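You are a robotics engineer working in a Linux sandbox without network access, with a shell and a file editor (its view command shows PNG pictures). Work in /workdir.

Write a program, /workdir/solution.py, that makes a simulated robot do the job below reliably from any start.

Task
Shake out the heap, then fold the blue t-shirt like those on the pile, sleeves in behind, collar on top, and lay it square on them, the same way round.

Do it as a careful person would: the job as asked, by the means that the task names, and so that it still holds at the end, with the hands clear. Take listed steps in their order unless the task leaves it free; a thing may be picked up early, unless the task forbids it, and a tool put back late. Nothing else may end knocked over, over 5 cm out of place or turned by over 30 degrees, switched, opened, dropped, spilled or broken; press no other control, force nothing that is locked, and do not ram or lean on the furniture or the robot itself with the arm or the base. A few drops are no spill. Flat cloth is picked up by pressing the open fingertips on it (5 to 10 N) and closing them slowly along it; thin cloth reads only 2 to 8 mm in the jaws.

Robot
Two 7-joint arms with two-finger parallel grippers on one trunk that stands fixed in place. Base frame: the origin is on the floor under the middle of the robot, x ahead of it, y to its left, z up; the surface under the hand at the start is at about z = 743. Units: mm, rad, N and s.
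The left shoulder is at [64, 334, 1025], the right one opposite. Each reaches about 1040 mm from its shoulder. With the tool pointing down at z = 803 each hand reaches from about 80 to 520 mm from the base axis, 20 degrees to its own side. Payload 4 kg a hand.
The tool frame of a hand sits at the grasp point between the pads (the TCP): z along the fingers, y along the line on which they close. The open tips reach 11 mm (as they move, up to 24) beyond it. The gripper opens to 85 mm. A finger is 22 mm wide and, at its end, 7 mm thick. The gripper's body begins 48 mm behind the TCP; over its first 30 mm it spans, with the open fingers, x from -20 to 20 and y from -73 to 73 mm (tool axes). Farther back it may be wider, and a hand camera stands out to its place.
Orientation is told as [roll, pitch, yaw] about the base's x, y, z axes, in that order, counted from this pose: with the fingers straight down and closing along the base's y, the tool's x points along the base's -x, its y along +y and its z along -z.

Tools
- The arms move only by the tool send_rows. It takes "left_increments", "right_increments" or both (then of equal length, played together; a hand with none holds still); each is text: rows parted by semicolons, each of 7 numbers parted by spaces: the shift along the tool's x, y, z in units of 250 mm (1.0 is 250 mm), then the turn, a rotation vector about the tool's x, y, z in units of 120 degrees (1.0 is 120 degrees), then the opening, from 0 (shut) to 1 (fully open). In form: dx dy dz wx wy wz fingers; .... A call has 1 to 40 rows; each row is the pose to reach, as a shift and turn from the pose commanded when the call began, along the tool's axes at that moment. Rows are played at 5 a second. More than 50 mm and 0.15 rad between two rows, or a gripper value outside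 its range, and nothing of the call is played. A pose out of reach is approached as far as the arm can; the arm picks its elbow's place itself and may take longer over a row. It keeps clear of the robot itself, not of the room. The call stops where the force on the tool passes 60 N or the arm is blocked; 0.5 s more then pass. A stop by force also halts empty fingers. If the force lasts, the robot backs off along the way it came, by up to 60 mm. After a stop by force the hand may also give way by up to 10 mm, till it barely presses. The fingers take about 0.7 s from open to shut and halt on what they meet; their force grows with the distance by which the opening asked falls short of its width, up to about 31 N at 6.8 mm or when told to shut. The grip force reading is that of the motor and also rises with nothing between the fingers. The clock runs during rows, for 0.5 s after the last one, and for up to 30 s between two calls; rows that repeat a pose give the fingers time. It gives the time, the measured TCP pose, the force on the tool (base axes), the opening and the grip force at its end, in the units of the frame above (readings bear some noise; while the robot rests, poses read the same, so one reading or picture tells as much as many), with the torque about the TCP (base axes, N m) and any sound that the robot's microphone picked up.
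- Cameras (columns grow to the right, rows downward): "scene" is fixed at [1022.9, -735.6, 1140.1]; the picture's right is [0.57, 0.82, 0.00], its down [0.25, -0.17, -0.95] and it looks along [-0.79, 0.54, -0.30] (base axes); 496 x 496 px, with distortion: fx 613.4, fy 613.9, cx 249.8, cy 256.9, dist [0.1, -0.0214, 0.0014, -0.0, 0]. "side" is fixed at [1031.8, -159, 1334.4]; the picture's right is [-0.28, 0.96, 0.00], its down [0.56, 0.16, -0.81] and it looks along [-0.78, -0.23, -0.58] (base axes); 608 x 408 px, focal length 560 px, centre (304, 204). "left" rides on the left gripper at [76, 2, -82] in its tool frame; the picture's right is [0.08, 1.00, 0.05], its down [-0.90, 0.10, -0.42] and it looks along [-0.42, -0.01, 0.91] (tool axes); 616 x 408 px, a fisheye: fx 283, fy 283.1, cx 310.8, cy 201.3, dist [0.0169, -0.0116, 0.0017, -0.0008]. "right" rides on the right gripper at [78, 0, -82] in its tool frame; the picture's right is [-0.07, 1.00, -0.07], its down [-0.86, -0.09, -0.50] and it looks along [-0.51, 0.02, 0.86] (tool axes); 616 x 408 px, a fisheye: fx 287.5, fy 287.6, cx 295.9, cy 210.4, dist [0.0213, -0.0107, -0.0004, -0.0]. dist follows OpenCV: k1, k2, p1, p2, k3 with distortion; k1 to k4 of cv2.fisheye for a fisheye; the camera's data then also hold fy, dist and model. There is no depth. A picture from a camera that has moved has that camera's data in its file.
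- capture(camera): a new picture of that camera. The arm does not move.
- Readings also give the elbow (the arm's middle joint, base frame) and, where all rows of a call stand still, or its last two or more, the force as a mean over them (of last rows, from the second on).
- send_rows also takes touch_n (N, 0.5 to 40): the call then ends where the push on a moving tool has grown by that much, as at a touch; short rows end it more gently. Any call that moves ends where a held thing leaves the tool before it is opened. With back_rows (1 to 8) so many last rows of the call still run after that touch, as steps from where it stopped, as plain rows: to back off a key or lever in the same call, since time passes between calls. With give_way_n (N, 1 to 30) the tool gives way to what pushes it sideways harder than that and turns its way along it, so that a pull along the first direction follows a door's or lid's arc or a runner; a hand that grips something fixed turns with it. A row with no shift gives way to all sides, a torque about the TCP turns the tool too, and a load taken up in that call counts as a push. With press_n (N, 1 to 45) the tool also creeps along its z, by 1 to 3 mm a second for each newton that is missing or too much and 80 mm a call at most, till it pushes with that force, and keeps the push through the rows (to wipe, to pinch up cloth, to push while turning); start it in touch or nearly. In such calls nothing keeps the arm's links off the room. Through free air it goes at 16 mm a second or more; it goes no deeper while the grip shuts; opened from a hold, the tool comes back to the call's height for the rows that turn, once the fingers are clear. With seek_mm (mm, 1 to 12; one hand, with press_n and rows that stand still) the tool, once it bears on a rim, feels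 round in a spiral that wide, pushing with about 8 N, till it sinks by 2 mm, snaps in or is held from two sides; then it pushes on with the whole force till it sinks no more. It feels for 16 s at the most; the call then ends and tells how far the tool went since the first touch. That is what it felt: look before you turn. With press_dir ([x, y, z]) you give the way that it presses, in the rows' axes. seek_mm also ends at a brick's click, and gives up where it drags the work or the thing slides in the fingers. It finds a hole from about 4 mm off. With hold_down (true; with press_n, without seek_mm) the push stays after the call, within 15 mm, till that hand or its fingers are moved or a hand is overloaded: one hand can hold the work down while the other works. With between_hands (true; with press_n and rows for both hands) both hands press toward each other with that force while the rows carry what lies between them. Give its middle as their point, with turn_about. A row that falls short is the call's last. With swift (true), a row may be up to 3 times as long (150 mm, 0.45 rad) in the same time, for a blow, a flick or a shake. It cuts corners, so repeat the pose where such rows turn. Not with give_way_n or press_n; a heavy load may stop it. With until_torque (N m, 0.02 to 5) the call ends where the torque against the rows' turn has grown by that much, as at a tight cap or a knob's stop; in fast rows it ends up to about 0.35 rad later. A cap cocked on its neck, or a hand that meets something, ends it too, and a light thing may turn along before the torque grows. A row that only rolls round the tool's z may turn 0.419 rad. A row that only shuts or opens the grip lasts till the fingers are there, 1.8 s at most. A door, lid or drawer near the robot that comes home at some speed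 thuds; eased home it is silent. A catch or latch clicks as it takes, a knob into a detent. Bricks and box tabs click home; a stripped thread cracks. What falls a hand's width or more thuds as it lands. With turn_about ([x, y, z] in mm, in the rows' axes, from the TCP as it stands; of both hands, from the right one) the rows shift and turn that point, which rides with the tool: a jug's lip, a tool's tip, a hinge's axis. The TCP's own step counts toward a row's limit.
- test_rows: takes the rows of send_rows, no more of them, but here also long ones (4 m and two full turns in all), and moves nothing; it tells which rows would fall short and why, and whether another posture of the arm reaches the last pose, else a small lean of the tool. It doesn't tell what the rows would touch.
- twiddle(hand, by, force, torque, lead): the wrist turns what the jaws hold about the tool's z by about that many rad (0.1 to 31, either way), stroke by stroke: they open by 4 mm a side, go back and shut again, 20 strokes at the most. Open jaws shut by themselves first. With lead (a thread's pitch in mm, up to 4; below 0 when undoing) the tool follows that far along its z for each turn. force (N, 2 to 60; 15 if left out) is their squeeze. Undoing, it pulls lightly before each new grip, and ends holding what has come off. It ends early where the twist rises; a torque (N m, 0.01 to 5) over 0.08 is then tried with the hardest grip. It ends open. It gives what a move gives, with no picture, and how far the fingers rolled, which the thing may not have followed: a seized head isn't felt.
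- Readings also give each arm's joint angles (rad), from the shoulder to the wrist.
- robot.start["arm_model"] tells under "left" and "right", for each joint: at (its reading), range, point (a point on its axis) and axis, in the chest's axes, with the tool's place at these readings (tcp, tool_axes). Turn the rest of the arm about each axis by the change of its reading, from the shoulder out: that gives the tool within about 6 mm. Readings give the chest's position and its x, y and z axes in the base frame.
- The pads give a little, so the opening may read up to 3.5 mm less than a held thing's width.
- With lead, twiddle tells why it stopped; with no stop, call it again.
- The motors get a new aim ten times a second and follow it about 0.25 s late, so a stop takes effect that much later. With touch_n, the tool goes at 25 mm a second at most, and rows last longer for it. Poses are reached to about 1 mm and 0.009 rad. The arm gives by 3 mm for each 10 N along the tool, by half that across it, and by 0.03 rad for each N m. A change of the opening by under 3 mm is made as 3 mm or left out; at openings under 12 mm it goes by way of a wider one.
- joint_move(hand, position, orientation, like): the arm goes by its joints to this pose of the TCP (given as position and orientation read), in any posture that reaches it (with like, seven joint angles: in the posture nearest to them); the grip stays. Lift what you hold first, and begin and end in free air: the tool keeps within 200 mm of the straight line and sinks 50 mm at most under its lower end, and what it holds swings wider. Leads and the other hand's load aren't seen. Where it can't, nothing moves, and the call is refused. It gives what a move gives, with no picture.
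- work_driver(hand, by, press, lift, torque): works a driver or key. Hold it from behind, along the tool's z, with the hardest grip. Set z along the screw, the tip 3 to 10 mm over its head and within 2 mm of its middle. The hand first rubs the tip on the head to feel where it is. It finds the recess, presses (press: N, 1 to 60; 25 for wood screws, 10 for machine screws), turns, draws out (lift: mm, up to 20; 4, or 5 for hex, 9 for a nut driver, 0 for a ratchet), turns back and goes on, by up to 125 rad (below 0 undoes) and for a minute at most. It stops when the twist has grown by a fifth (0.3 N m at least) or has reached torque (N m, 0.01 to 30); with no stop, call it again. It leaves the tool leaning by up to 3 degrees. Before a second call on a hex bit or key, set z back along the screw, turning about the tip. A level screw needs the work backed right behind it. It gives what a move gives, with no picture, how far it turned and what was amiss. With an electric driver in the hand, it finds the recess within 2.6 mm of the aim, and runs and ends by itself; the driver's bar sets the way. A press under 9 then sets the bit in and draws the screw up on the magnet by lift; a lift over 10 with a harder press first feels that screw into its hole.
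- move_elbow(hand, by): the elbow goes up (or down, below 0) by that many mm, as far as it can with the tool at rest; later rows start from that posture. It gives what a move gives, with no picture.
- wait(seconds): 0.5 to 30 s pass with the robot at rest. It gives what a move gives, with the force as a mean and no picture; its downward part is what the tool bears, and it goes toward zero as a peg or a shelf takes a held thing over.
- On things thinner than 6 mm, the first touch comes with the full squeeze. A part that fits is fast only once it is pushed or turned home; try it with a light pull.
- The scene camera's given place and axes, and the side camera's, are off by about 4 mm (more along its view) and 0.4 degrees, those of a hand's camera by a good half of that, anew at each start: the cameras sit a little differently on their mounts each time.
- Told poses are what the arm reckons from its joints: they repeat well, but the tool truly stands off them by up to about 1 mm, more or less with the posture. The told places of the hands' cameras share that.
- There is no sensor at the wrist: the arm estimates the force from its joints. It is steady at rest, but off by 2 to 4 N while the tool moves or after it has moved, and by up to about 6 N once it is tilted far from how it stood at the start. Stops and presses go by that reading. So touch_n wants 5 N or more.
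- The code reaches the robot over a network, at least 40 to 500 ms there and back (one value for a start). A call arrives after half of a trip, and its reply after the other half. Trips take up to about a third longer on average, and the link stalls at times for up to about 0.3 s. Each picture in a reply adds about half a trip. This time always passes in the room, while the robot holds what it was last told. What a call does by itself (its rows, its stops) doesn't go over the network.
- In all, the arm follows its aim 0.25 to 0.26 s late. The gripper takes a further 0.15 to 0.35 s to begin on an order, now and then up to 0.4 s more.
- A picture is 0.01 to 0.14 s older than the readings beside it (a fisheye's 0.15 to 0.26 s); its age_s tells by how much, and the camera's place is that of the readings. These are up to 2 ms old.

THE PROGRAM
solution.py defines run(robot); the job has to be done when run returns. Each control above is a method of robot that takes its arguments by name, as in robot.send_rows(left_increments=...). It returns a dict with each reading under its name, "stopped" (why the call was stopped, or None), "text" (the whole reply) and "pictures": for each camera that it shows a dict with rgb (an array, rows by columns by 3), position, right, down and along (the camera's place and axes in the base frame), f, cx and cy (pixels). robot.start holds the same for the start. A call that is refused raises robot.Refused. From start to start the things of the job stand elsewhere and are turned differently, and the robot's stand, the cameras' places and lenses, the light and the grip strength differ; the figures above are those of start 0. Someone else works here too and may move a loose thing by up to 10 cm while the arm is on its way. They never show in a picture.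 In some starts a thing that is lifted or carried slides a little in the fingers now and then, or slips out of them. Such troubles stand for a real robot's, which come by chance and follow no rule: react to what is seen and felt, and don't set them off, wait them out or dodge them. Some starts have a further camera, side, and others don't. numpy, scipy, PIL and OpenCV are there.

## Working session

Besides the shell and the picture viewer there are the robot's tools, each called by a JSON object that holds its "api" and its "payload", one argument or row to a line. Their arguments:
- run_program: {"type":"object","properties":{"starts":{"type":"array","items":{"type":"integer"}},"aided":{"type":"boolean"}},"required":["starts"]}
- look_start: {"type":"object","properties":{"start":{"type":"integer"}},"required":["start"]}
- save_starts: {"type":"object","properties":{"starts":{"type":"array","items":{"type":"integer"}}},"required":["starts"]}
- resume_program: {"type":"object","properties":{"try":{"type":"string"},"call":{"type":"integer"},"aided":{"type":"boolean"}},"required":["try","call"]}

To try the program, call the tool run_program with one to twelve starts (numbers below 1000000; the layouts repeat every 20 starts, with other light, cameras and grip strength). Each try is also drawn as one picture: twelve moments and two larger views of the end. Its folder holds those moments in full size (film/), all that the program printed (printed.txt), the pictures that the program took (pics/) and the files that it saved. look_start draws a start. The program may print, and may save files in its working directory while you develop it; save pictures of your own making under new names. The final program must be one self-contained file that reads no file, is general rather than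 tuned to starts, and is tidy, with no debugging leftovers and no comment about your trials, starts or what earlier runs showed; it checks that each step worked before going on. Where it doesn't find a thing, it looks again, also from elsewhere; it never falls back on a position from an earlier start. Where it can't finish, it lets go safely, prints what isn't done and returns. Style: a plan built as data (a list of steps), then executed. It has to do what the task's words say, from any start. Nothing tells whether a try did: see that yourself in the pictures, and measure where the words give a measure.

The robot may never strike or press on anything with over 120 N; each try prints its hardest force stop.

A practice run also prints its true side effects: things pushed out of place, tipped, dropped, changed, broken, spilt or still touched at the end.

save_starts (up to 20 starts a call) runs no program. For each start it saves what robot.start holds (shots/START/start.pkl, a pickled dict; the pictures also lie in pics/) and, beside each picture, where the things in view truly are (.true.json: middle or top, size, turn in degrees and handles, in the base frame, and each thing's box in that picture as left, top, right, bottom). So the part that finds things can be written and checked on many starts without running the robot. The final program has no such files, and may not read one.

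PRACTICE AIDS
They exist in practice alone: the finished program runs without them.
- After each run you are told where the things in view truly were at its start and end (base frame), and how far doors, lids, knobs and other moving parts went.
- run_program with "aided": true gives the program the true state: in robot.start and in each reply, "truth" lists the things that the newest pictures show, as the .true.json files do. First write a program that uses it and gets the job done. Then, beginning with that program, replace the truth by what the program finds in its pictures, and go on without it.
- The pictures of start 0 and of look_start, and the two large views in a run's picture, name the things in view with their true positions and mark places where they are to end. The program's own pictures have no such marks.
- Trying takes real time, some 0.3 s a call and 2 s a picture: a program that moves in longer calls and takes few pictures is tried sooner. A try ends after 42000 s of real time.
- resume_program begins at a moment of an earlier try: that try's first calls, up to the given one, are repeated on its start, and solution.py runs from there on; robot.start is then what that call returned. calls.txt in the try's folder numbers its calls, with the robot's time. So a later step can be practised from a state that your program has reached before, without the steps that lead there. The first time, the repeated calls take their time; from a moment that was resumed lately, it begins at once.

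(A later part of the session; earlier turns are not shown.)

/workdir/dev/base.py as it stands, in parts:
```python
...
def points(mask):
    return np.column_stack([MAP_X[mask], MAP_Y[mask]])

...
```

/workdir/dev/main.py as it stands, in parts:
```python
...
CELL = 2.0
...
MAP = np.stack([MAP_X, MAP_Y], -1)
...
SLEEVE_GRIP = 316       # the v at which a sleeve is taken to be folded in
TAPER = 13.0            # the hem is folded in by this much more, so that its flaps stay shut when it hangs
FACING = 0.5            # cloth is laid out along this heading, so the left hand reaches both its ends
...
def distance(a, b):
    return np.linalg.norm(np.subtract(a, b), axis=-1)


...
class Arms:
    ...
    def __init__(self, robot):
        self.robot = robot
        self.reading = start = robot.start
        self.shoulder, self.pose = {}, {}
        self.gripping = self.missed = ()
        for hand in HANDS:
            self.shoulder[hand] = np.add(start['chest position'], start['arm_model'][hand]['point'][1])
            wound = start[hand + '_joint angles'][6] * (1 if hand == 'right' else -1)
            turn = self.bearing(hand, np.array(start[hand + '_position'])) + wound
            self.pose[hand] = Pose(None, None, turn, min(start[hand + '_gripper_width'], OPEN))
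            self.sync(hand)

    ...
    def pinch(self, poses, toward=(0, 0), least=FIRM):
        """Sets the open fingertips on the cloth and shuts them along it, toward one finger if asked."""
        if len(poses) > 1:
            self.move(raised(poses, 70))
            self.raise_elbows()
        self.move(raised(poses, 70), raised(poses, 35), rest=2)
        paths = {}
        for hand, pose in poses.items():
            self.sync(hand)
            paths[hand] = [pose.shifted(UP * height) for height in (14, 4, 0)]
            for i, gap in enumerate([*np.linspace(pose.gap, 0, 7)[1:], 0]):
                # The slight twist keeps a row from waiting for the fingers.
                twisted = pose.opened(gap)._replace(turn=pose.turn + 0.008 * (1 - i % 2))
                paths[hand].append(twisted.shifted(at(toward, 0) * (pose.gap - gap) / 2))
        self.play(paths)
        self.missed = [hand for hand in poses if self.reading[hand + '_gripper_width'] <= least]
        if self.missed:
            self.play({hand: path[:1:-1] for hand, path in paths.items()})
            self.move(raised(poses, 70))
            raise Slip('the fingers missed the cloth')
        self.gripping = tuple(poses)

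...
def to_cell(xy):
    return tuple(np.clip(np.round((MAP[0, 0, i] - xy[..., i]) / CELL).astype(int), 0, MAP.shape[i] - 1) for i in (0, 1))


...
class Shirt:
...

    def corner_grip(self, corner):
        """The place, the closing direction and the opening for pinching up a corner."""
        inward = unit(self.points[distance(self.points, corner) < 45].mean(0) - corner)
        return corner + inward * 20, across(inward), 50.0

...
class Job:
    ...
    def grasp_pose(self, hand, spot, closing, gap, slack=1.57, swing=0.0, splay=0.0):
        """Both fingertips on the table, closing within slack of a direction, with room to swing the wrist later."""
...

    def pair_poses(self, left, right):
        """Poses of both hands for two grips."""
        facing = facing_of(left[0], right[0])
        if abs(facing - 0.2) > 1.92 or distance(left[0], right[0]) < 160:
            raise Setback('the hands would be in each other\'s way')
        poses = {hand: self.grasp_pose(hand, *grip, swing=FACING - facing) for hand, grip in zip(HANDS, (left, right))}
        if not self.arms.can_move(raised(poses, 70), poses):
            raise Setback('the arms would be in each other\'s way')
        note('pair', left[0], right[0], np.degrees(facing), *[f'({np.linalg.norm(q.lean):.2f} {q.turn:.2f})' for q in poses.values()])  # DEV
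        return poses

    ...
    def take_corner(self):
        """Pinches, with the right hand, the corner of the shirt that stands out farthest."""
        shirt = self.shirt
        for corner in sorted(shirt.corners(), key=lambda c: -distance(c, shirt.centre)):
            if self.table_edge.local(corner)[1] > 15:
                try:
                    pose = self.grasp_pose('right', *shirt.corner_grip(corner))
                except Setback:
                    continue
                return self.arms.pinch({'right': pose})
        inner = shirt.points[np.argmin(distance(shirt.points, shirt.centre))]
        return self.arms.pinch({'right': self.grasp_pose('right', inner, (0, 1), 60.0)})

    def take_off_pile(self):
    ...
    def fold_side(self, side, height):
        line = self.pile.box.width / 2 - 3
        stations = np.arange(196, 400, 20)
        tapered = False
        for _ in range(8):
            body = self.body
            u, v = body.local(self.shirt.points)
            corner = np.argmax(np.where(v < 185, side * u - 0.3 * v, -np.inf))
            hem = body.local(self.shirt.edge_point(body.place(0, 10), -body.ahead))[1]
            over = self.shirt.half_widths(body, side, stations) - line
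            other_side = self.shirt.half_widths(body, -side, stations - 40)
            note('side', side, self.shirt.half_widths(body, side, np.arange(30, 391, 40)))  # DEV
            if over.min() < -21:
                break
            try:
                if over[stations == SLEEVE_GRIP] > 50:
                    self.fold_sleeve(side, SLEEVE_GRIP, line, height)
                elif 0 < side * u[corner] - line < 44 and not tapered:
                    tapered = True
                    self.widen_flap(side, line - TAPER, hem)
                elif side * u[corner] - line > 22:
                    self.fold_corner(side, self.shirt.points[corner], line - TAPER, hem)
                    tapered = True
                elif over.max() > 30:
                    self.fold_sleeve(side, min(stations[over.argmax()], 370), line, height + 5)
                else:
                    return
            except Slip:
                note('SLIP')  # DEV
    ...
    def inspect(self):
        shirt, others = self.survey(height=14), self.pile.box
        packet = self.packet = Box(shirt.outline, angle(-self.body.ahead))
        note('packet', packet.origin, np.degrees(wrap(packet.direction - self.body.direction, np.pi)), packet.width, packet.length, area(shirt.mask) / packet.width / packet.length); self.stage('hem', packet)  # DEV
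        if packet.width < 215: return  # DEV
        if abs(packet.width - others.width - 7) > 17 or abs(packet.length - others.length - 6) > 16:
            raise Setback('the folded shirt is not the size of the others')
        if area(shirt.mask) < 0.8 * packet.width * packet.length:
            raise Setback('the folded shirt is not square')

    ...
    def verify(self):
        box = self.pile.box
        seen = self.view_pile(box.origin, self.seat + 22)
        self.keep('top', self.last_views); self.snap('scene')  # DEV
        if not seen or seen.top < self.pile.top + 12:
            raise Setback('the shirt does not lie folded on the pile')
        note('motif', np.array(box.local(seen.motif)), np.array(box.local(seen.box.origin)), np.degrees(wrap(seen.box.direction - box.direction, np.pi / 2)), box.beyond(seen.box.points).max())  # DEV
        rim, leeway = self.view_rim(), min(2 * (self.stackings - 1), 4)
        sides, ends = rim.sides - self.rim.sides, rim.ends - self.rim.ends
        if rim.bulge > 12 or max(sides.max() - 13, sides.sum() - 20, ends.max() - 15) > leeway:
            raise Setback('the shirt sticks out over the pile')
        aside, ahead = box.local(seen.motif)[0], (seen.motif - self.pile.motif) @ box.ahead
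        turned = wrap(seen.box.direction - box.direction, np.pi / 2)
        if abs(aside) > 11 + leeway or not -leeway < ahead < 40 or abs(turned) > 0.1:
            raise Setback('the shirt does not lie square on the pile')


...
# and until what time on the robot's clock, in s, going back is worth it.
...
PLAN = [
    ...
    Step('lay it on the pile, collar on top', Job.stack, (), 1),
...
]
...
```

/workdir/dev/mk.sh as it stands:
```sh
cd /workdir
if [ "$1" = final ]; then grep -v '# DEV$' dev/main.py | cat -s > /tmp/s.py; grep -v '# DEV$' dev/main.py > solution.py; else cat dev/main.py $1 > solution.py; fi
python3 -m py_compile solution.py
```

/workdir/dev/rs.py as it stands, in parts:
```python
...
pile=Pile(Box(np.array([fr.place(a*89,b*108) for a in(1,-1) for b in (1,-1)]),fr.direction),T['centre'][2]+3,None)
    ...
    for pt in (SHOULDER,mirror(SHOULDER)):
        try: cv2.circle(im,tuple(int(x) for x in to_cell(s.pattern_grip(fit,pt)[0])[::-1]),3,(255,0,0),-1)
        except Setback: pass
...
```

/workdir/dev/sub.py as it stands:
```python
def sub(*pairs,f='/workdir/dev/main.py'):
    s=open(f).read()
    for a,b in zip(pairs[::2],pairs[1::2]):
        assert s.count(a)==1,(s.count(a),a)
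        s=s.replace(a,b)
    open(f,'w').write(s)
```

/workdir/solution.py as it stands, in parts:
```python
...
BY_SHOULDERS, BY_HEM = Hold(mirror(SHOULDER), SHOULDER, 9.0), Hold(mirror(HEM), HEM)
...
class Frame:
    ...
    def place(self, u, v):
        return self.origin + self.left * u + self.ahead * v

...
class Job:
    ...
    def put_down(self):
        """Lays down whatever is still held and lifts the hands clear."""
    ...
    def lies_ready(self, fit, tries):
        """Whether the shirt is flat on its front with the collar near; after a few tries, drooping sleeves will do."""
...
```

```bash
cd /workdir/dev && cp main.py main_047.py && cat > /tmp/e.py <<'E'
from sub import sub
sub("TAPER = 13.0 ","TAPER = 11.0 ")
sub("line = self.pile.box.width / 2 - 3\n","line = self.pile.box.width / 2 - 5.5\n")
sub("elif 0 < side * u[corner] - line < 44 and","elif 2 < side * u[corner] - line < 46 and","elif side * u[corner] - line > 22:","elif side * u[corner] - line > 24:")
sub("abs(packet.width - others.width - 7) > 17","abs(packet.width - others.width - 4) > 17")
sub("""        self.gripping = self.missed = ()
""","""        self.gripping = self.missed = ()
        self.misses = 0
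""")
sub("""        if self.missed:
""","""        self.misses = self.misses + 1 if self.missed else 0
        if self.missed:
""")
sub('''    def corner_grip(self, corner):
''','''    def inside(self, spot, depth):
        """The place nearest to a spot that lies at least that far inside the outline."""
        inward = ndimage.distance_transform_edt(self.mask) * CELL
        deep = MAP[inward >= min(depth, inward.max())]
        return spot if inward[to_cell(spot)] >= depth else deep[np.argmin(distance(deep, spot))]

    def corner_grip(self, corner):
''')
sub('''    def pair_poses(self, left, right):
''','''    def grip_pose(self, hand, spot, closing, gap, swing=0.0):
        """The pose for a grip, moved farther onto the cloth after each miss."""
        return self.grasp_pose(hand, self.shirt.inside(spot, 3 + 8 * self.arms.misses), closing, gap, swing=swing)

    def pair_poses(self, left, right):
''')
sub("self.grasp_pose(hand, *grip, swing=FACING - facing)","self.grip_pose(hand, *grip, FACING - facing)")
sub("self.grasp_pose('right', *shirt.corner_grip(corner))","self.grip_pose('right', *shirt.corner_grip(corner))")
sub("""        inner = shirt.points[np.argmin(distance(shirt.points, shirt.centre))]
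        return self.arms.pinch({'right': self.grasp_pose('right', inner, (0, 1), 60.0)})
""","""        return self.arms.pinch({'right': self.grip_pose('right', shirt.centre, (0, 1), 60.0)})
""")
sub("""        shirt = self.shirt
        holds = [hold for hold, _ in history]
""","""        if self.arms.misses > 2:
            return
        shirt = self.shirt
        holds = [hold for hold, _ in history]
""")
sub("""        if rim.bulge > 12 or max(sides.max() - 13, sides.sum() - 20, ends.max() - 15) > leeway:
""","""        if rim.bulge > 12 or sides.max() > 13 or ends.max() > 15 or sides.sum() > 20 + leeway:
""")
sub("defaults=[3400]","defaults=[3700]","(), 1, 2600)","(), 1, 2800)")
E
PYTHONPATH=. python3 /tmp/e.py; cd ..; sh dev/mk.sh final; awk 'length>120{print FILENAME":"FNR": "$0}' solution.py; diff dev/final_046.py solution.py; timeout 500 python3 dev/fake.py 11 8 2>&1 | tail -5
sed -i 's/        try: cv2.circle(im,tuple(int(x) for x in to_cell(s.pattern_grip(fit,pt)\[0\])\[::-1\]),3,(255,0,0),-1)/        try: g0=s.pattern_grip(fit,pt)[0]; print("   moved by",[round(float(distance(g0,s.inside(g0,q))),1) for q in (3,11,19)]); cv2.circle(im,tuple(int(x) for x in to_cell(g0)[::-1]),2,(255,0,0),-1); cv2.circle(im,tuple(int(x) for x in to_cell(s.inside(g0,11))[::-1]),2,(0,255,0),-1)/' dev/rs.py; python3 dev/rs.py runs/047_start290 1380 1480
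```

```text
51c51
< TAPER = 13.0            # the hem is folded in by this much more, so that its flaps stay shut when it hangs
---
> TAPER = 11.0            # the hem is folded in by this much more, so that its flaps stay shut when it hangs
179a180
>         self.misses = 0
320a322
>         self.misses = self.misses + 1 if self.missed else 0
515a518,523
>     def inside(self, spot, depth):
>         """The place nearest to a spot that lies at least that far inside the outline."""
>         inward = ndimage.distance_transform_edt(self.mask) * CELL
>         deep = MAP[inward >= min(depth, inward.max())]
>         return spot if inward[to_cell(spot)] >= depth else deep[np.argmin(distance(deep, spot))]
> 
715a724,727
>     def grip_pose(self, hand, spot, closing, gap, swing=0.0):
>         """The pose for a grip, moved farther onto the cloth after each miss."""
>         return self.grasp_pose(hand, self.shirt.inside(spot, 3 + 8 * self.arms.misses), closing, gap, swing=swing)
> 
721c733
<         poses = {hand: self.grasp_pose(hand, *grip, swing=FACING - facing) for hand, grip in zip(HANDS, (left, right))}
---
>         poses = {hand: self.grip_pose(hand, *grip, FACING - facing) for hand, grip in zip(HANDS, (left, right))}
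805c817
<                     pose = self.grasp_pose('right', *shirt.corner_grip(corner))
---
>                     pose = self.grip_pose('right', *shirt.corner_grip(corner))
809,810c821
<         inner = shirt.points[np.argmin(distance(shirt.points, shirt.centre))]
<         return self.arms.pinch({'right': self.grasp_pose('right', inner, (0, 1), 60.0)})
---
>         return self.arms.pinch({'right': self.grip_pose('right', shirt.centre, (0, 1), 60.0)})
853a865,866
>         if self.arms.misses > 2:
>             return
1011c1024
<         line = self.pile.box.width / 2 - 3
---
>         line = self.pile.box.width / 2 - 5.5
1026c1039
<                 elif 0 < side * u[corner] - line < 44 and not tapered:
---
>                 elif 2 < side * u[corner] - line < 46 and not tapered:
1029c1042
<                 elif side * u[corner] - line > 22:
---
>                 elif side * u[corner] - line > 24:
1064c1077
<         if abs(packet.width - others.width - 7) > 17 or abs(packet.length - others.length - 6) > 16:
---
>         if abs(packet.width - others.width - 4) > 17 or abs(packet.length - others.length - 6) > 16:
1107c1120
<         if rim.bulge > 12 or max(sides.max() - 13, sides.sum() - 20, ends.max() - 15) > leeway:
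---
>         if rim.bulge > 12 or sides.max() > 13 or ends.max() > 15 or sides.sum() > 20 + leeway:
1126c1139
< Step = namedtuple('Step', 'what action arguments back_to until', defaults=[3400])
---
> Step = namedtuple('Step', 'what action arguments back_to until', defaults=[3700])
1137c1150
<     Step('see that it lies square and flat', Job.verify, (), 1, 2600),
---
>     Step('see that it lies square and flat', Job.verify, (), 1, 2800),
11 The shirt lies folded on the pile.
8 The shirt lies folded on the pile.
   moved by [0.0, 7.8, 15.6]
1394 m19.5 a0.36 0 [-46. -20.   0.  65.  72.]
   moved by [0.0, 2.9, 11.2]
   moved by [0.0, 2.0, 10.5]
1420 m23.7 a0.51 0 [ 19.  10.   0.  53. 140.]
   moved by [0.0, 4.3, 12.3]
1445 m11.1 a0.70 0 [ 32.  17.   0. 130. 108.]
   moved by [0.0, 4.9, 12.9]
   moved by [2.9, 11.1, 19.3]
1468 m7.1 a0.85 0 [-153.   -3.  136.  141.  172.]
```

View /workdir/dev/o.png

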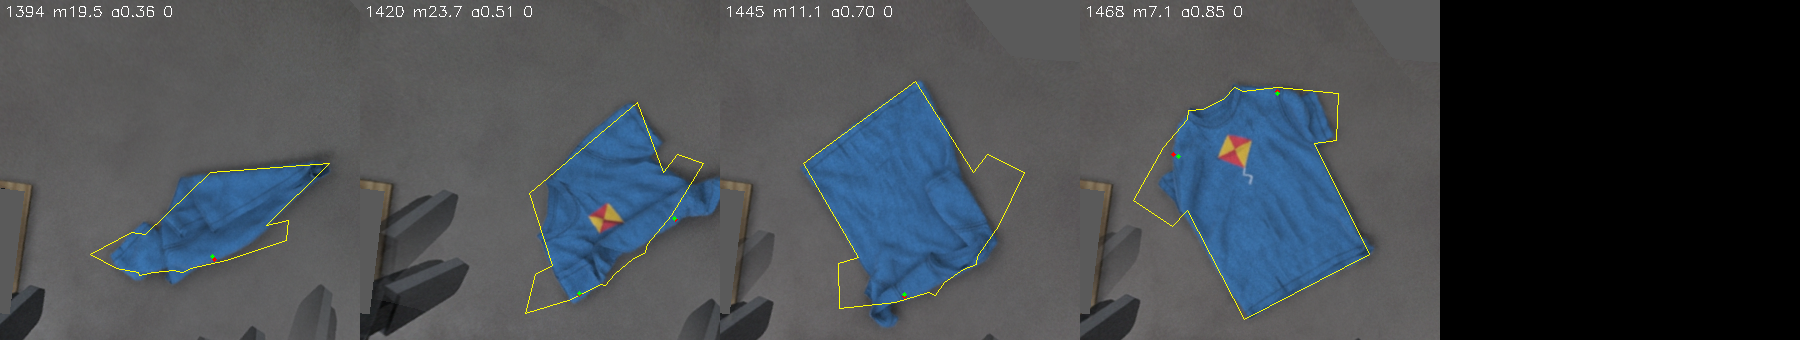

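```bash
cd /workdir/dev && cat > /tmp/e.py <<'E'
from sub import sub
sub("        self.misses = 0\n","","        self.misses = self.misses + 1 if self.missed else 0\n","")
sub("        self.stackings = 0\n","        self.stackings = 0\n        self.failures = 0       # setbacks since the shirt was last laid down as meant\n")
sub("moved farther onto the cloth after each miss.","moved farther onto the cloth after each failure.","3 + 8 * self.arms.misses","3 + 8 * self.failures","if self.arms.misses > 2:","if self.failures > 2:")
sub("        self.expected = track.place(-250, 0)\n","        self.expected, self.failures = track.place(-250, 0), 0\n")
sub("        self.expected = track.place(-pair.width / 2, 200)\n","        self.expected, self.failures = track.place(-pair.width / 2, 200), 0\n")
sub("""            if self.lies_ready(fit, [hold for hold, _ in history].count(BY_SHOULDERS)) and not turned_over:
""","""            if self.lies_ready(fit, [hold for hold, _ in history].count(BY_SHOULDERS)) and history and not turned_over:
""")
sub("""            for _ in range(3):
                try:
                    job.put_down()""","""            job.failures += 1
            for _ in range(3):
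                try:
                    job.put_down()""")
E
PYTHONPATH=. python3 /tmp/e.py; cd ..; sh dev/mk.sh final; awk 'length>120{print FILENAME":"FNR": "$0}' solution.py; grep -n -E 'failures|misses' solution.py; timeout 550 python3 dev/fake.py 11 8 2>&1 | tail -5; cp solution.py dev/final_048.py; md5sum solution.py
```

```text
59:# Where the left and the right hand may take a shirt whose outline misses the pattern by no more than misfit.
601:        self.failures = 0       # setbacks since the shirt was last laid down as meant
725:        return self.grasp_pose(hand, self.shirt.inside(spot, 3 + 8 * self.failures), closing, gap, swing=swing)
767:        self.expected, self.failures = track.place(-250, 0), 0
797:        self.expected, self.failures = track.place(-pair.width / 2, 200), 0
864:        if self.failures > 2:
1164:            job.failures += 1
11 The shirt lies folded on the pile.
8 The shirt lies folded on the pile.
7265dd9b4685fe79a4d90c6af5e21a34  solution.py
```

{"api": "run_program", "payload": {
  "starts": [300,301,303,304,305,307,309,310,312,314,316,318]
}}

```text
start 300: the simulator could not run this start; take another

start 301: the simulator could not run this start; take another

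start 303: the simulator could not run this start; take another

start 304: the simulator could not run this start; take another

start 305: the simulator could not run this start; take another

start 307: the simulator could not run this start; take another

start 309: the simulator could not run this start; take another

start 310: the simulator could not run this start; take another

start 312: the simulator could not run this start; take another

start 314: the simulator could not run this start; take another

start 316: the simulator could not run this start; take another

start 318: the simulator could not run this start; take another
```

```bash
cd /workdir; for d in runs/048*; do echo $d $(stat -c %y $d/solution.py | cut -c12-19) $(stat -c %y $d/pics | cut -c12-19) $(ls $d/pics | tail -1) $(cat $d/printed.txt); done; df -h /workdir /tmp; free -m; ps -eo pid,etime,rss,cmd --sort=-rss | head -5 | cut -c1-150
```

```text
runs/048_start300 21:44:50 21:58:05 131_right.png
runs/048_start301 21:45:29 21:56:36 101_right.png
runs/048_start303 21:44:54 21:55:44 085_right.png
runs/048_start304 21:44:54 21:58:08 119_right.png
runs/048_start305 21:45:22 21:57:58 140_right.png
runs/048_start307 21:45:51 21:56:46 087_right.png
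runs/048_start309 21:44:54 21:56:26 117_right.png
runs/048_start310 21:45:29 21:56:09 112_right.png
runs/048_start312 21:45:43 21:56:16 103_right.png
runs/048_start314 21:45:27 21:58:11 123_right.png
runs/048_start316 21:44:54 21:57:45 113_right.png
runs/048_start318 21:44:54 21:58:02 116_right.png
Filesystem      Size  Used Avail Use% Mounted on
/dev/vda        252G   15G   67G  19% /
/dev/vda        252G   15G   67G  19% /
               total        used        free      shared  buff/cache   available
Mem:            3984         403        3557          13         295        3581
Swap:              0           0           0
  PID     ELAPSED   RSS CMD
    1  1-11:09:16 15372 /process_api --firecracker-init --addr 0.0.0.0:2024 --max-ws-buffer-size 32768 --block-local-connections --log-vsock-port 5002
  451  1-11:09:12  5568 bash /dev/fd/3
19855       00:00  3944 ps -eo pid,etime,rss,cmd --sort=-rss
```

{"api": "run_program", "payload": {
  "starts": [320,321,323,324,325,327,329,330,332,334,336,338]
}}

```text
start 320: the program ran to its end; ended at 2499 s after 1333 calls; force stops 0; side effects: none; picture: runs/049_start320/film.png
truly, at the start (base frame, mm): blue t-shirt middle [583.0, -373.0, 770.0], its own corners (two of the hem, then the upper outer ends) [[632.0, -416.0, 744.0], [644.0, -325.0, 744.0], [629.0, -288.0, 744.0], [587.0, -466.0, 744.0]], the middle of its top edge [503.0, -310.0, 744.0], 20% lying open; folded blue t-shirt middle [521.0, -49.0, 782.0], turned -111.0 degrees; folded blue t-shirt middle [527.0, -47.0, 761.0], turned -113.0 degrees; pile board middle [525.0, -48.0, 747.0], turned -112.0 degrees
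truly, at the end (base frame, mm): blue t-shirt middle [513.0, -40.0, 807.0], its own corners (two of the hem, then the upper outer ends) [[606.0, -25.0, 794.0], [602.0, -113.0, 804.0], [571.0, -8.0, 813.0], [520.0, -46.0, 810.0]], the middle of its top edge [620.0, -80.0, 795.0], 27% lying open; folded blue t-shirt middle [520.0, -49.0, 782.0], turned -111.0 degrees; folded blue t-shirt middle [526.0, -47.0, 761.0], turned -113.0 degrees; pile board middle [525.0, -48.0, 747.0], turned -112.0 degrees
Could not see that it is folded like the others: the folded shirt is not the size of the others.
Could not see that it lies square and flat: the shirt sticks out over the pile.
Could not see that it lies square and flat: the shirt sticks out over the pile.
Could not see that it lies square and flat: the shirt does not lie square on the pile.
Could not see that it lies square and flat: the shirt does not lie square on the pile.
The shirt lies folded on the pile.

start 321: the program ran to its end; ended at 536 s after 273 calls; force stops 0; side effects: none; picture: runs/049_start321/film.png
truly, at the start (base frame, mm): blue t-shirt middle [537.0, -413.0, 763.0], its own corners (two of the hem, then the upper outer ends) [[505.0, -470.0, 737.0], [596.0, -462.0, 737.0], [629.0, -439.0, 736.0], [447.0, -437.0, 736.0]], the middle of its top edge [580.0, -321.0, 737.0], 20% lying open; folded blue t-shirt middle [578.0, -69.0, 774.0], turned -60.0 degrees; folded blue t-shirt middle [583.0, -67.0, 753.0], turned -62.0 degrees; pile board middle [580.0, -65.0, 739.0], turned -61.0 degrees
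truly, at the end (base frame, mm): blue t-shirt middle [569.0, -70.0, 799.0], its own corners (two of the hem, then the upper outer ends) [[639.0, 3.0, 800.0], [664.0, -45.0, 796.0], [588.0, -52.0, 799.0], [556.0, -76.0, 817.0]], the middle of its top edge [666.0, -18.0, 788.0], 27% lying open; folded blue t-shirt middle [578.0, -69.0, 774.0], turned -60.0 degrees; folded blue t-shirt middle [583.0, -68.0, 753.0], turned -62.0 degrees; pile board middle [580.0, -65.0, 739.0], turned -61.0 degrees
The shirt lies folded on the pile.

start 323: the program ran to its end; ended at 481 s after 262 calls; force stops 0; side effects: none; picture: runs/049_start323/film.png
truly, at the start (base frame, mm): blue t-shirt middle [595.0, -309.0, 775.0], its own corners (two of the hem, then the upper outer ends) [[620.0, -249.0, 749.0], [530.0, -268.0, 749.0], [500.0, -295.0, 749.0], [682.0, -275.0, 749.0]], the middle of its top edge [563.0, -406.0, 749.0], 20% lying open; folded blue t-shirt middle [594.0, -33.0, 787.0], turned -54.0 degrees; folded blue t-shirt middle [599.0, -31.0, 765.0], turned -55.0 degrees; pile board middle [596.0, -28.0, 751.0], turned -54.0 degrees
truly, at the end (base frame, mm): blue t-shirt middle [586.0, -38.0, 811.0], its own corners (two of the hem, then the upper outer ends) [[652.0, 45.0, 805.0], [686.0, -12.0, 802.0], [610.0, 35.0, 817.0], [604.0, -61.0, 813.0]], the middle of its top edge [673.0, 34.0, 802.0], 28% lying open; folded blue t-shirt middle [594.0, -33.0, 787.0], turned -54.0 degrees; folded blue t-shirt middle [599.0, -31.0, 765.0], turned -55.0 degrees; pile board middle [596.0, -28.0, 751.0], turned -54.0 degrees
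The shirt lies folded on the pile.

start 324: the program ran to its end; ended at 616 s after 294 calls; force stops 0; side effects: none; picture: runs/049_start324/film.png
truly, at the start (base frame, mm): blue t-shirt middle [545.0, -377.0, 758.0], its own corners (two of the hem, then the upper outer ends) [[564.0, -315.0, 732.0], [476.0, -342.0, 732.0], [449.0, -372.0, 732.0], [628.0, -335.0, 732.0]], the middle of its top edge [522.0, -477.0, 732.0], 20% lying open; folded blue t-shirt middle [541.0, -91.0, 770.0], turned -94.0 degrees; folded blue t-shirt middle [549.0, -93.0, 749.0], turned -95.0 degrees; pile board middle [545.0, -89.0, 735.0], turned -95.0 degrees
truly, at the end (base frame, mm): blue t-shirt middle [528.0, -91.0, 798.0], its own corners (two of the hem, then the upper outer ends) [[619.0, -66.0, 785.0], [609.0, -164.0, 786.0], [596.0, -36.0, 798.0], [537.0, -135.0, 804.0]], the middle of its top edge [644.0, -105.0, 782.0], 27% lying open; folded blue t-shirt middle [541.0, -91.0, 770.0], turned -94.0 degrees; folded blue t-shirt middle [549.0, -93.0, 749.0], turned -95.0 degrees; pile board middle [545.0, -89.0, 735.0], turned -95.0 degrees
The shirt lies folded on the pile.

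start 325: the program ran to its end; ended at 875 s after 491 calls; force stops 0; side effects: none; picture: runs/049_start325/film.png
truly, at the start (base frame, mm): blue t-shirt middle [576.0, -355.0, 760.0], its own corners (two of the hem, then the upper outer ends) [[580.0, -289.0, 734.0], [501.0, -336.0, 734.0], [481.0, -371.0, 733.0], [647.0, -295.0, 733.0]], the middle of its top edge [576.0, -457.0, 734.0], 20% lying open; folded blue t-shirt middle [536.0, -59.0, 771.0], turned -62.0 degrees; folded blue t-shirt middle [542.0, -57.0, 750.0], turned -64.0 degrees; pile board middle [538.0, -54.0, 736.0], turned -63.0 degrees
truly, at the end (base frame, mm): blue t-shirt middle [524.0, -66.0, 795.0], its own corners (two of the hem, then the upper outer ends) [[583.0, 7.0, 796.0], [623.0, -47.0, 788.0], [542.0, -6.0, 791.0], [528.0, -62.0, 791.0]], the middle of its top edge [622.0, -10.0, 784.0], 28% lying open; folded blue t-shirt middle [536.0, -59.0, 771.0], turned -62.0 degrees; folded blue t-shirt middle [542.0, -57.0, 750.0], turned -64.0 degrees; pile board middle [538.0, -54.0, 736.0], turned -63.0 degrees
Could not see that it lies square and flat: the shirt does not lie square on the pile.
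The shirt lies folded on the pile.

start 327: the program ran to its end; ended at 640 s after 372 calls; force stops 0; side effects: none; picture: runs/049_start327/film.png
truly, at the start (base frame, mm): blue t-shirt middle [618.0, -300.0, 765.0], its own corners (two of the hem, then the upper outer ends) [[662.0, -252.0, 739.0], [571.0, -238.0, 739.0], [534.0, -253.0, 738.0], [711.0, -297.0, 738.0]], the middle of its top edge [554.0, -379.0, 739.0], 20% lying open; folded blue t-shirt middle [574.0, 83.0, 776.0], turned -91.0 degrees; folded blue t-shirt middle [582.0, 79.0, 755.0], turned -92.0 degrees; pile board middle [578.0, 86.0, 741.0], turned -92.0 degrees
truly, at the end (base frame, mm): blue t-shirt middle [572.0, 87.0, 802.0], its own corners (two of the hem, then the upper outer ends) [[661.0, 140.0, 791.0], [652.0, 53.0, 801.0], [616.0, 47.0, 800.0], [569.0, 55.0, 816.0]], the middle of its top edge [675.0, 82.0, 788.0], 26% lying open; folded blue t-shirt middle [574.0, 83.0, 776.0], turned -91.0 degrees; folded blue t-shirt middle [582.0, 79.0, 755.0], turned -92.0 degrees; pile board middle [578.0, 86.0, 741.0], turned -92.0 degrees
The shirt lies folded on the pile.

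start 329: the program ran to its end; ended at 1806 s after 1537 calls; force stops 0; side effects: none; picture: runs/049_start329/film.png
truly, at the start (base frame, mm): blue t-shirt middle [550.0, -344.0, 771.0], its own corners (two of the hem, then the upper outer ends) [[501.0, -300.0, 745.0], [489.0, -391.0, 745.0], [504.0, -429.0, 744.0], [546.0, -251.0, 744.0]], the middle of its top edge [630.0, -407.0, 745.0], 20% lying open; folded blue t-shirt middle [576.0, -37.0, 782.0], turned -85.0 degrees; folded blue t-shirt middle [585.0, -33.0, 761.0], turned -87.0 degrees; pile board middle [579.0, -34.0, 747.0], turned -86.0 degrees
truly, at the end (base frame, mm): blue t-shirt middle [536.0, -515.0, 752.0], its own corners (two of the hem, then the upper outer ends) [[522.0, -364.0, 768.0], [340.0, -426.0, 748.0], [533.0, -724.0, 764.0], [721.0, -382.0, 752.0]], the middle of its top edge [662.0, -632.0, 745.0], 74% lying open; folded blue t-shirt middle [576.0, -37.0, 782.0], turned -85.0 degrees; folded blue t-shirt middle [585.0, -33.0, 761.0], turned -87.0 degrees; pile board middle [579.0, -34.0, 747.0], turned -86.0 degrees
go: a move fell short.
Could not spread the shirt on its front: a move fell short.
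While letting go: a move fell short.
While letting go: a move fell short.
While letting go: a move fell short.
Could not spread the shirt on its front: a move fell short.
While letting go: a move fell short.
While letting go: a move fell short.
While letting go: a move fell short.
Could not spread the shirt on its front: a move fell short.
While letting go: a move fell short.
While letting go: a move fell short.
While letting go: a move fell short.
Could not spread the shirt on its front: a move fell short.
While letting go: a move fell short.
While letting go: a move fell short.
While letting go: a move fell short.
Could not spread the shirt on its front: a move fell short.
While letting go: a move fell short.
While letting go: a move fell short.
While letting go: a move fell short.
Could not spread the shirt on its front: a move fell short.
While letting go: a move fell short.
While letting go: a move fell short.
While letting go: a move fell short.
Could not spread the shirt on its front: a move fell short.
While letting go: a move fell short.
While letting go: a move fell short.
While letting go: a move fell short.
Could not spread the shirt on its front: a move fell short.
While letting go: a move fell short.
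While letting go: a move fell short.
While letting go: a move fell short.
Could not spread the shirt on its front: a move fell short.
While letting go: a move fell short.
While letting go: a move fell short.
While letting go: a move fell short.
Could not spread the shirt on its front: a move fell short.
While letting go: a move fell short.
While letting go: a move fell short.
While letting go: a move fell short.
Could not spread the shirt on its front: a move fell short.
While letting go: a move fell short.
While letting go: a move fell short.
While letting go: a move fell short.
Could not spread the shirt on its front: a move fell short.
While letting go: a move fell short.
While letting go: a move fell short.
While letting go: a move fell short.
Could not spread the shirt on its front: a move fell short.
While letting go: a move fell short.
While letting go: a move fell short.
While letting go: a move fell short.
Not done: spread the shirt on its front; fold in the first sleeve; fold in the second sleeve; fold the hem up to the collar; see that it is folded like the others; take it by its fold; lay it on the pile, collar on top; see that it lies square and flat.

start 330: the program ran to its end; ended at 903 s after 458 calls; force stops 0; side effects: none; picture: runs/049_start330/film.png
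truly, at the start (base frame, mm): blue t-shirt middle [516.0, -454.0, 777.0], its own corners (two of the hem, then the upper outer ends) [[516.0, -519.0, 751.0], [592.0, -468.0, 751.0], [610.0, -431.0, 751.0], [449.0, -519.0, 751.0]], the middle of its top edge [509.0, -352.0, 751.0], 20% lying open; folded blue t-shirt middle [478.0, -99.0, 789.0], turned -97.0 degrees; folded blue t-shirt middle [485.0, -101.0, 767.0], turned -99.0 degrees; pile board middle [482.0, -97.0, 753.0], turned -98.0 degrees
truly, at the end (base frame, mm): blue t-shirt middle [469.0, -94.0, 812.0], its own corners (two of the hem, then the upper outer ends) [[538.0, -76.0, 819.0], [563.0, -135.0, 805.0], [511.0, -47.0, 814.0], [489.0, -87.0, 810.0]], the middle of its top edge [585.0, -115.0, 801.0], 26% lying open; folded blue t-shirt middle [478.0, -99.0, 789.0], turned -97.0 degrees; folded blue t-shirt middle [485.0, -101.0, 767.0], turned -99.0 degrees; pile board middle [482.0, -97.0, 753.0], turned -98.0 degrees
Could not see that it lies square and flat: the shirt sticks out over the pile.
The shirt lies folded on the pile.

start 332: the program ran to its end; ended at 1086 s after 529 calls; force stops 0; side effects: none; picture: runs/049_start332/film.png
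truly, at the start (base frame, mm): blue t-shirt middle [606.0, -329.0, 759.0], its own corners (two of the hem, then the upper outer ends) [[625.0, -392.0, 733.0], [683.0, -320.0, 733.0], [689.0, -280.0, 732.0], [561.0, -411.0, 732.0]], the middle of its top edge [570.0, -234.0, 733.0], 20% lying open; folded blue t-shirt middle [557.0, 18.0, 771.0], turned -76.0 degrees; folded blue t-shirt middle [565.0, 28.0, 749.0], turned -77.0 degrees; pile board middle [560.0, 22.0, 735.0], turned -76.0 degrees
truly, at the end (base frame, mm): blue t-shirt middle [544.0, 15.0, 794.0], its own corners (two of the hem, then the upper outer ends) [[610.0, 79.0, 787.0], [632.0, 20.0, 790.0], [570.0, 51.0, 793.0], [564.0, 0.0, 801.0]], the middle of its top edge [656.0, 53.0, 783.0], 29% lying open; folded blue t-shirt middle [557.0, 18.0, 771.0], turned -76.0 degrees; folded blue t-shirt middle [565.0, 28.0, 749.0], turned -77.0 degrees; pile board middle [560.0, 22.0, 735.0], turned -76.0 degrees
Could not see that it lies square and flat: the shirt does not lie square on the pile.
The shirt lies folded on the pile.

start 334: the program ran to its end; ended at 1532 s after 831 calls; force stops 0; side effects: none; picture: runs/049_start334/film.png
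truly, at the start (base frame, mm): blue t-shirt middle [586.0, -378.0, 772.0], its own corners (two of the hem, then the upper outer ends) [[643.0, -345.0, 746.0], [560.0, -305.0, 746.0], [519.0, -308.0, 745.0], [676.0, -403.0, 745.0]], the middle of its top edge [502.0, -435.0, 746.0], 20% lying open; folded blue t-shirt middle [602.0, -93.0, 784.0], turned -58.0 degrees; folded blue t-shirt middle [607.0, -91.0, 762.0], turned -59.0 degrees; pile board middle [604.0, -88.0, 748.0], turned -58.0 degrees
truly, at the end (base frame, mm): blue t-shirt middle [598.0, -103.0, 811.0], its own corners (two of the hem, then the upper outer ends) [[624.0, -47.0, 800.0], [642.0, -124.0, 820.0], [657.0, -67.0, 811.0], [630.0, -77.0, 802.0]], the middle of its top edge [695.0, -26.0, 795.0], 29% lying open; folded blue t-shirt middle [602.0, -93.0, 784.0], turned -58.0 degrees; folded blue t-shirt middle [607.0, -91.0, 762.0], turned -59.0 degrees; pile board middle [604.0, -88.0, 748.0], turned -58.0 degrees
Could not see that it lies square and flat: the shirt does not lie square on the pile.
Could not see that it lies square and flat: the shirt sticks out over the pile.
The shirt lies folded on the pile.

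start 336: the program ran to its end; ended at 1212 s after 615 calls; force stops 0; side effects: none; picture: runs/049_start336/film.png
truly, at the start (base frame, mm): blue t-shirt middle [602.0, -362.0, 768.0], its own corners (two of the hem, then the upper outer ends) [[598.0, -427.0, 742.0], [677.0, -379.0, 742.0], [696.0, -344.0, 741.0], [532.0, -423.0, 741.0]], the middle of its top edge [600.0, -260.0, 742.0], 20% lying open; folded blue t-shirt middle [549.0, -31.0, 780.0], turned -116.0 degrees; folded blue t-shirt middle [554.0, -28.0, 758.0], turned -117.0 degrees; pile board middle [554.0, -30.0, 744.0], turned -116.0 degrees
truly, at the end (base frame, mm): blue t-shirt middle [528.0, -21.0, 804.0], its own corners (two of the hem, then the upper outer ends) [[644.0, -9.0, 792.0], [590.0, -72.0, 800.0], [578.0, -28.0, 800.0], [536.0, -67.0, 805.0]], the middle of its top edge [627.0, -75.0, 791.0], 28% lying open; folded blue t-shirt middle [540.0, -29.0, 780.0], turned -118.0 degrees; folded blue t-shirt middle [546.0, -27.0, 758.0], turned -120.0 degrees; pile board middle [545.0, -28.0, 744.0], turned -119.0 degrees
Could not see that it lies square and flat: the shirt sticks out over the pile.
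The shirt lies folded on the pile.

start 338: the program ran to its end; ended at 606 s after 317 calls; force stops 0; side effects: none; picture: runs/049_start338/film.png
truly, at the start (base frame, mm): blue t-shirt middle [573.0, -352.0, 768.0], its own corners (two of the hem, then the upper outer ends) [[617.0, -303.0, 742.0], [526.0, -290.0, 742.0], [489.0, -305.0, 741.0], [666.0, -349.0, 741.0]], the middle of its top edge [510.0, -431.0, 742.0], 20% lying open; folded blue t-shirt middle [488.0, -42.0, 779.0], turned -72.0 degrees; folded blue t-shirt middle [495.0, -33.0, 758.0], turned -73.0 degrees; pile board middle [491.0, -38.0, 744.0], turned -72.0 degrees
truly, at the end (base frame, mm): blue t-shirt middle [482.0, -44.0, 804.0], its own corners (two of the hem, then the upper outer ends) [[553.0, 67.0, 794.0], [567.0, -56.0, 798.0], [518.0, -38.0, 800.0], [500.0, -42.0, 804.0]], the middle of its top edge [580.0, -13.0, 791.0], 27% lying open; folded blue t-shirt middle [488.0, -42.0, 779.0], turned -72.0 degrees; folded blue t-shirt middle [495.0, -33.0, 758.0], turned -73.0 degrees; pile board middle [491.0, -38.0, 744.0], turned -72.0 degrees
The shirt lies folded on the pile.
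```

```bash
cd /workdir && md5sum solution.py dev/final_048.py && cat dev/end.json | head -50 && ls runs | tail -30 && wc -l solution.py
```

```text
7265dd9b4685fe79a4d90c6af5e21a34  solution.py
7265dd9b4685fe79a4d90c6af5e21a34  dev/final_048.py
{"261": [[572, -74], [677, -20]], "262": [[543, -20], [650, -1]], "263": [[582, -42], [681, 15]], "264": [[524, -86], [646, -91]], "265": [[528, -65], [619, -2]], "268": [[564, -105], [671, -78]], "269": [[566, -39], [679, -46]], "271": [[558, -145], [666, -151]], "272": [[544, 18], [659, 47]], "273": [[500, -145], [608, -136]], "274": [[597, -101], [690, -54]], "275": [[482, 1], [592, 24]], "276": [[536, -26], [636, -67]], "277": [[498, -52], [610, -61]], "278": [[484, -43], [585, 4]], "279": [[558, -25], [663, -17]], "280": [[499, -43], [606, -79]], "286": [[545, -63], [649, -85]], "287": [[558, 86], [671, 84]]}047_start278
047_start279
047_start280
047_start286
047_start287
047_start290
048_start300
048_start301
048_start303
048_start304
048_start305
048_start307
048_start309
048_start310
048_start312
048_start314
048_start316
048_start318
049_start320
049_start321
049_start323
049_start324
049_start325
049_start327
049_start329
049_start330
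049_start332
049_start334
049_start336
049_start338
1176 solution.py
```

```bash
cd /workdir && cat dev/fin.py && cat runs/049_start329/printed.txt | head -120
```

```text
"""fin.py run dirs: top view of the end state in the true frame of the pile's top shirt, with measures"""
import sys,glob,json,numpy as np,cv2
from PIL import Image
sys.path.insert(0,'/workdir/dev')
from main import Frame
from scipy import ndimage
END=json.load(open('/workdir/dev/end.json'))
R=160;S=1.25
def ortho(png,fr,z):
    c=json.load(open(png[:-3]+'json')); rgb=np.array(Image.open(png).convert('RGB'))
    v,u=np.meshgrid(np.arange(R,-R,-1/S),np.arange(R,-R,-1/S),indexing='ij')
    P=np.dstack([fr.origin+u[...,None]*fr.left+v[...,None]*fr.ahead,np.full(u.shape,z)])-c['position']
    x,y,d=(P@np.array(c[k]) for k in('right','down','along')); o=np.hypot(x,y)+1e-9; t=np.arctan2(o,d)
    s=t*np.polyval([*c['dist'][::-1],1],t*t)/o
    im=cv2.remap(rgb,(c['f']*x*s+c['cx']).astype('f4'),(c['fy']*y*s+c['cy']).astype('f4'),cv2.INTER_CUBIC)
    return im,u,v
tiles=[]
for d in sys.argv[1:]:
    n=int(d.split('start')[1].strip('/'))
    if str(n) not in END: continue
    T=[t for t in json.load(open(f'/workdir/shots/{n%20}/pics/000_left.true.json'))['things'] if t['name'].startswith('folded')][0]
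    e=END[str(n)]; fr=Frame(e[2] if len(e)>2 else T['centre'][:2],np.radians((e[3] if len(e)>3 else T['yaw'])+90)); seat=T['centre'][2]+11
    pics=sorted(glob.glob(d+'/pics/*_right.png'),key=lambda p:int(p.split('/')[-1].split('_')[0]))[-4:]
    ext=[]
    for side,p in zip((1,-1),pics[2:]):
        im,u,v=ortho(p,fr,seat+8); col=(im+6.0)/np.median(im[(abs(u)>140)|(abs(v)>150)]+6.0,axis=0)
        m=ndimage.binary_opening(col[...,2]>1.73*col[...,0],iterations=2); lab,_=ndimage.label(m); m=lab==np.argmax(np.bincount(lab[lab>0]))
        ext+=[(side*u[m]).max()-94.5,(side*v[m]).max()-114.5]
    im,u,v=ortho(pics[0],fr,seat+15); px=lambda a,b:(int((R-a)*S),int((R-b)*S))
    cv2.rectangle(im,px(94.5,114.5),px(-94.5,-114.5),(0,255,0),1)
    mid,neck=(np.array(fr.local(np.array(p[:2]))) for p in e[:2])
    cv2.circle(im,px(*neck),3,(255,255,0),-1); cv2.putText(im,str(n),(4,16),0,0.55,(255,0,0),1)
    print(n,'beyond L,far,R,near',np.round(ext).astype(int).tolist(),'middle',mid.round().tolist(),'neck',neck.round().tolist())
    tiles.append(im)
while len(tiles)%4: tiles.append(tiles[0]*0)
Image.fromarray(np.vstack([np.hstack(tiles[i:i+4]) for i in range(0,len(tiles),4)])).save('/workdir/dev/o.png')
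Could not see that it lies square and flat: the shirt does not lie square on the pile.
Could not spread the shirt on its front: a move fell short.
While letting go: a move fell short.
While letting go: a move fell short.
While letting go: a move fell short.
Could not spread the shirt on its front: a move fell short.
While letting go: a move fell short.
While letting go: a move fell short.
While letting go: a move fell short.
Could not spread the shirt on its front: a move fell short.
While letting go: a move fell short.
While letting go: a move fell short.
While letting go: a move fell short.
Could not spread the shirt on its front: a move was stopped.
While letting go: a move fell short.
While letting go: a move fell short.
While letting go: a move fell short.
Could not spread the shirt on its front: a move fell short.
While letting go: a move fell short.
While letting go: a move fell short.
While letting go: a move fell short.
Could not spread the shirt on its front: a move was stopped.
While letting go: a move fell short.
While letting go: a move fell short.
While letting go: a move fell short.
Could not spread the shirt on its front: a move fell short.
While letting go: a move fell short.
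While letting go: a move fell short.
While letting go: a move fell short.
Could not spread the shirt on its front: a move fell short.
While letting go: a move fell short.
While letting go: a move fell short.
While letting go: a move fell short.
Could not spread the shirt on its front: a move fell short.
While letting go: a move fell short.
While letting go: a move fell short.
While letting go: a move fell short.
Could not spread the shirt on its front: a move fell short.
While letting go: a move fell short.
While letting go: a move fell short.
While letting go: a move fell short.
Could not spread the shirt on its front: a move fell short.
While letting go: a move fell short.
While letting go: a move fell short.
While letting go: a move fell short.
Could not spread the shirt on its front: a move fell short.
While letting go: a move fell short.
While letting go: a move fell short.
While letting go: a move fell short.
Could not spread the shirt on its front: a move fell short.
While letting go: a move fell short.
While letting go: a move fell short.
While letting go: a move fell short.
Could not spread the shirt on its front: a move fell short.
While letting go: a move fell short.
While letting go: a move fell short.
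While letting go: a move fell short.
Could not spread the shirt on its front: a move fell short.
While letting go: a move fell short.
While letting go: a move fell short.
While letting go: a move fell short.
Could not spread the shirt on its front: a move fell short.
While letting go: a move fell short.
While letting go: a move fell short.
While letting go: a move fell short.
Could not spread the shirt on its front: a move fell short.
While letting go: a move fell short.
While letting go: a move fell short.
While letting go: a move fell short.
Could not spread the shirt on its front: a move fell short.
While letting go: a move fell short.
While letting go: a move fell short.
While letting go: a move fell short.
Could not spread the shirt on its front: a move fell short.
While letting go: a move fell short.
While letting go: a move fell short.
While letting go: a move fell short.
Could not spread the shirt on its front: a move fell short.
While letting go: a move fell short.
While letting go: a move fell short.
While letting go: a move fell short.
Could not spread the shirt on its front: a move was stopped.
While letting go: a move fell short.
While letting go: a move fell short.
While letting go: a move fell short.
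Could not spread the shirt on its front: a move fell short.
While letting go: a move fell short.
While letting go: a move fell short.
While letting go: a move fell short.
Could not spread the shirt on its front: a move fell short.
While letting go: a move fell short.
While letting go: a move fell short.
While letting go: a move fell short.
Could not spread the shirt on its front: a move fell short.
While letting go: a move fell short.
While letting go: a move fell short.
While letting go: a move fell short.
Could not spread the shirt on its front: a move fell short.
While letting go: a move fell short.
While letting go: a move fell short.
While letting go: a move fell short.
Could not spread the shirt on its front: a move fell short.
While letting go: a move fell short.
While letting go: a move fell short.
While letting go: a move fell short.
Could not spread the shirt on its front: a move fell short.
While letting go: a move fell short.
While letting go: a move fell short.
While letting go: a move fell short.
Could not spread the shirt on its front: a move fell short.
While letting go: a move fell short.
While letting go: a move fell short.
While letting go: a move fell short.
Could not spread the shirt on its front: a move fell short.
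While letting go: a move fell short.
While letting go: a move fell short.
While letting go: a move fell short.
Could not spread the shirt on its front: a move fell short.
While letting go: a move fell short.
While letting go: a move fell short.
```

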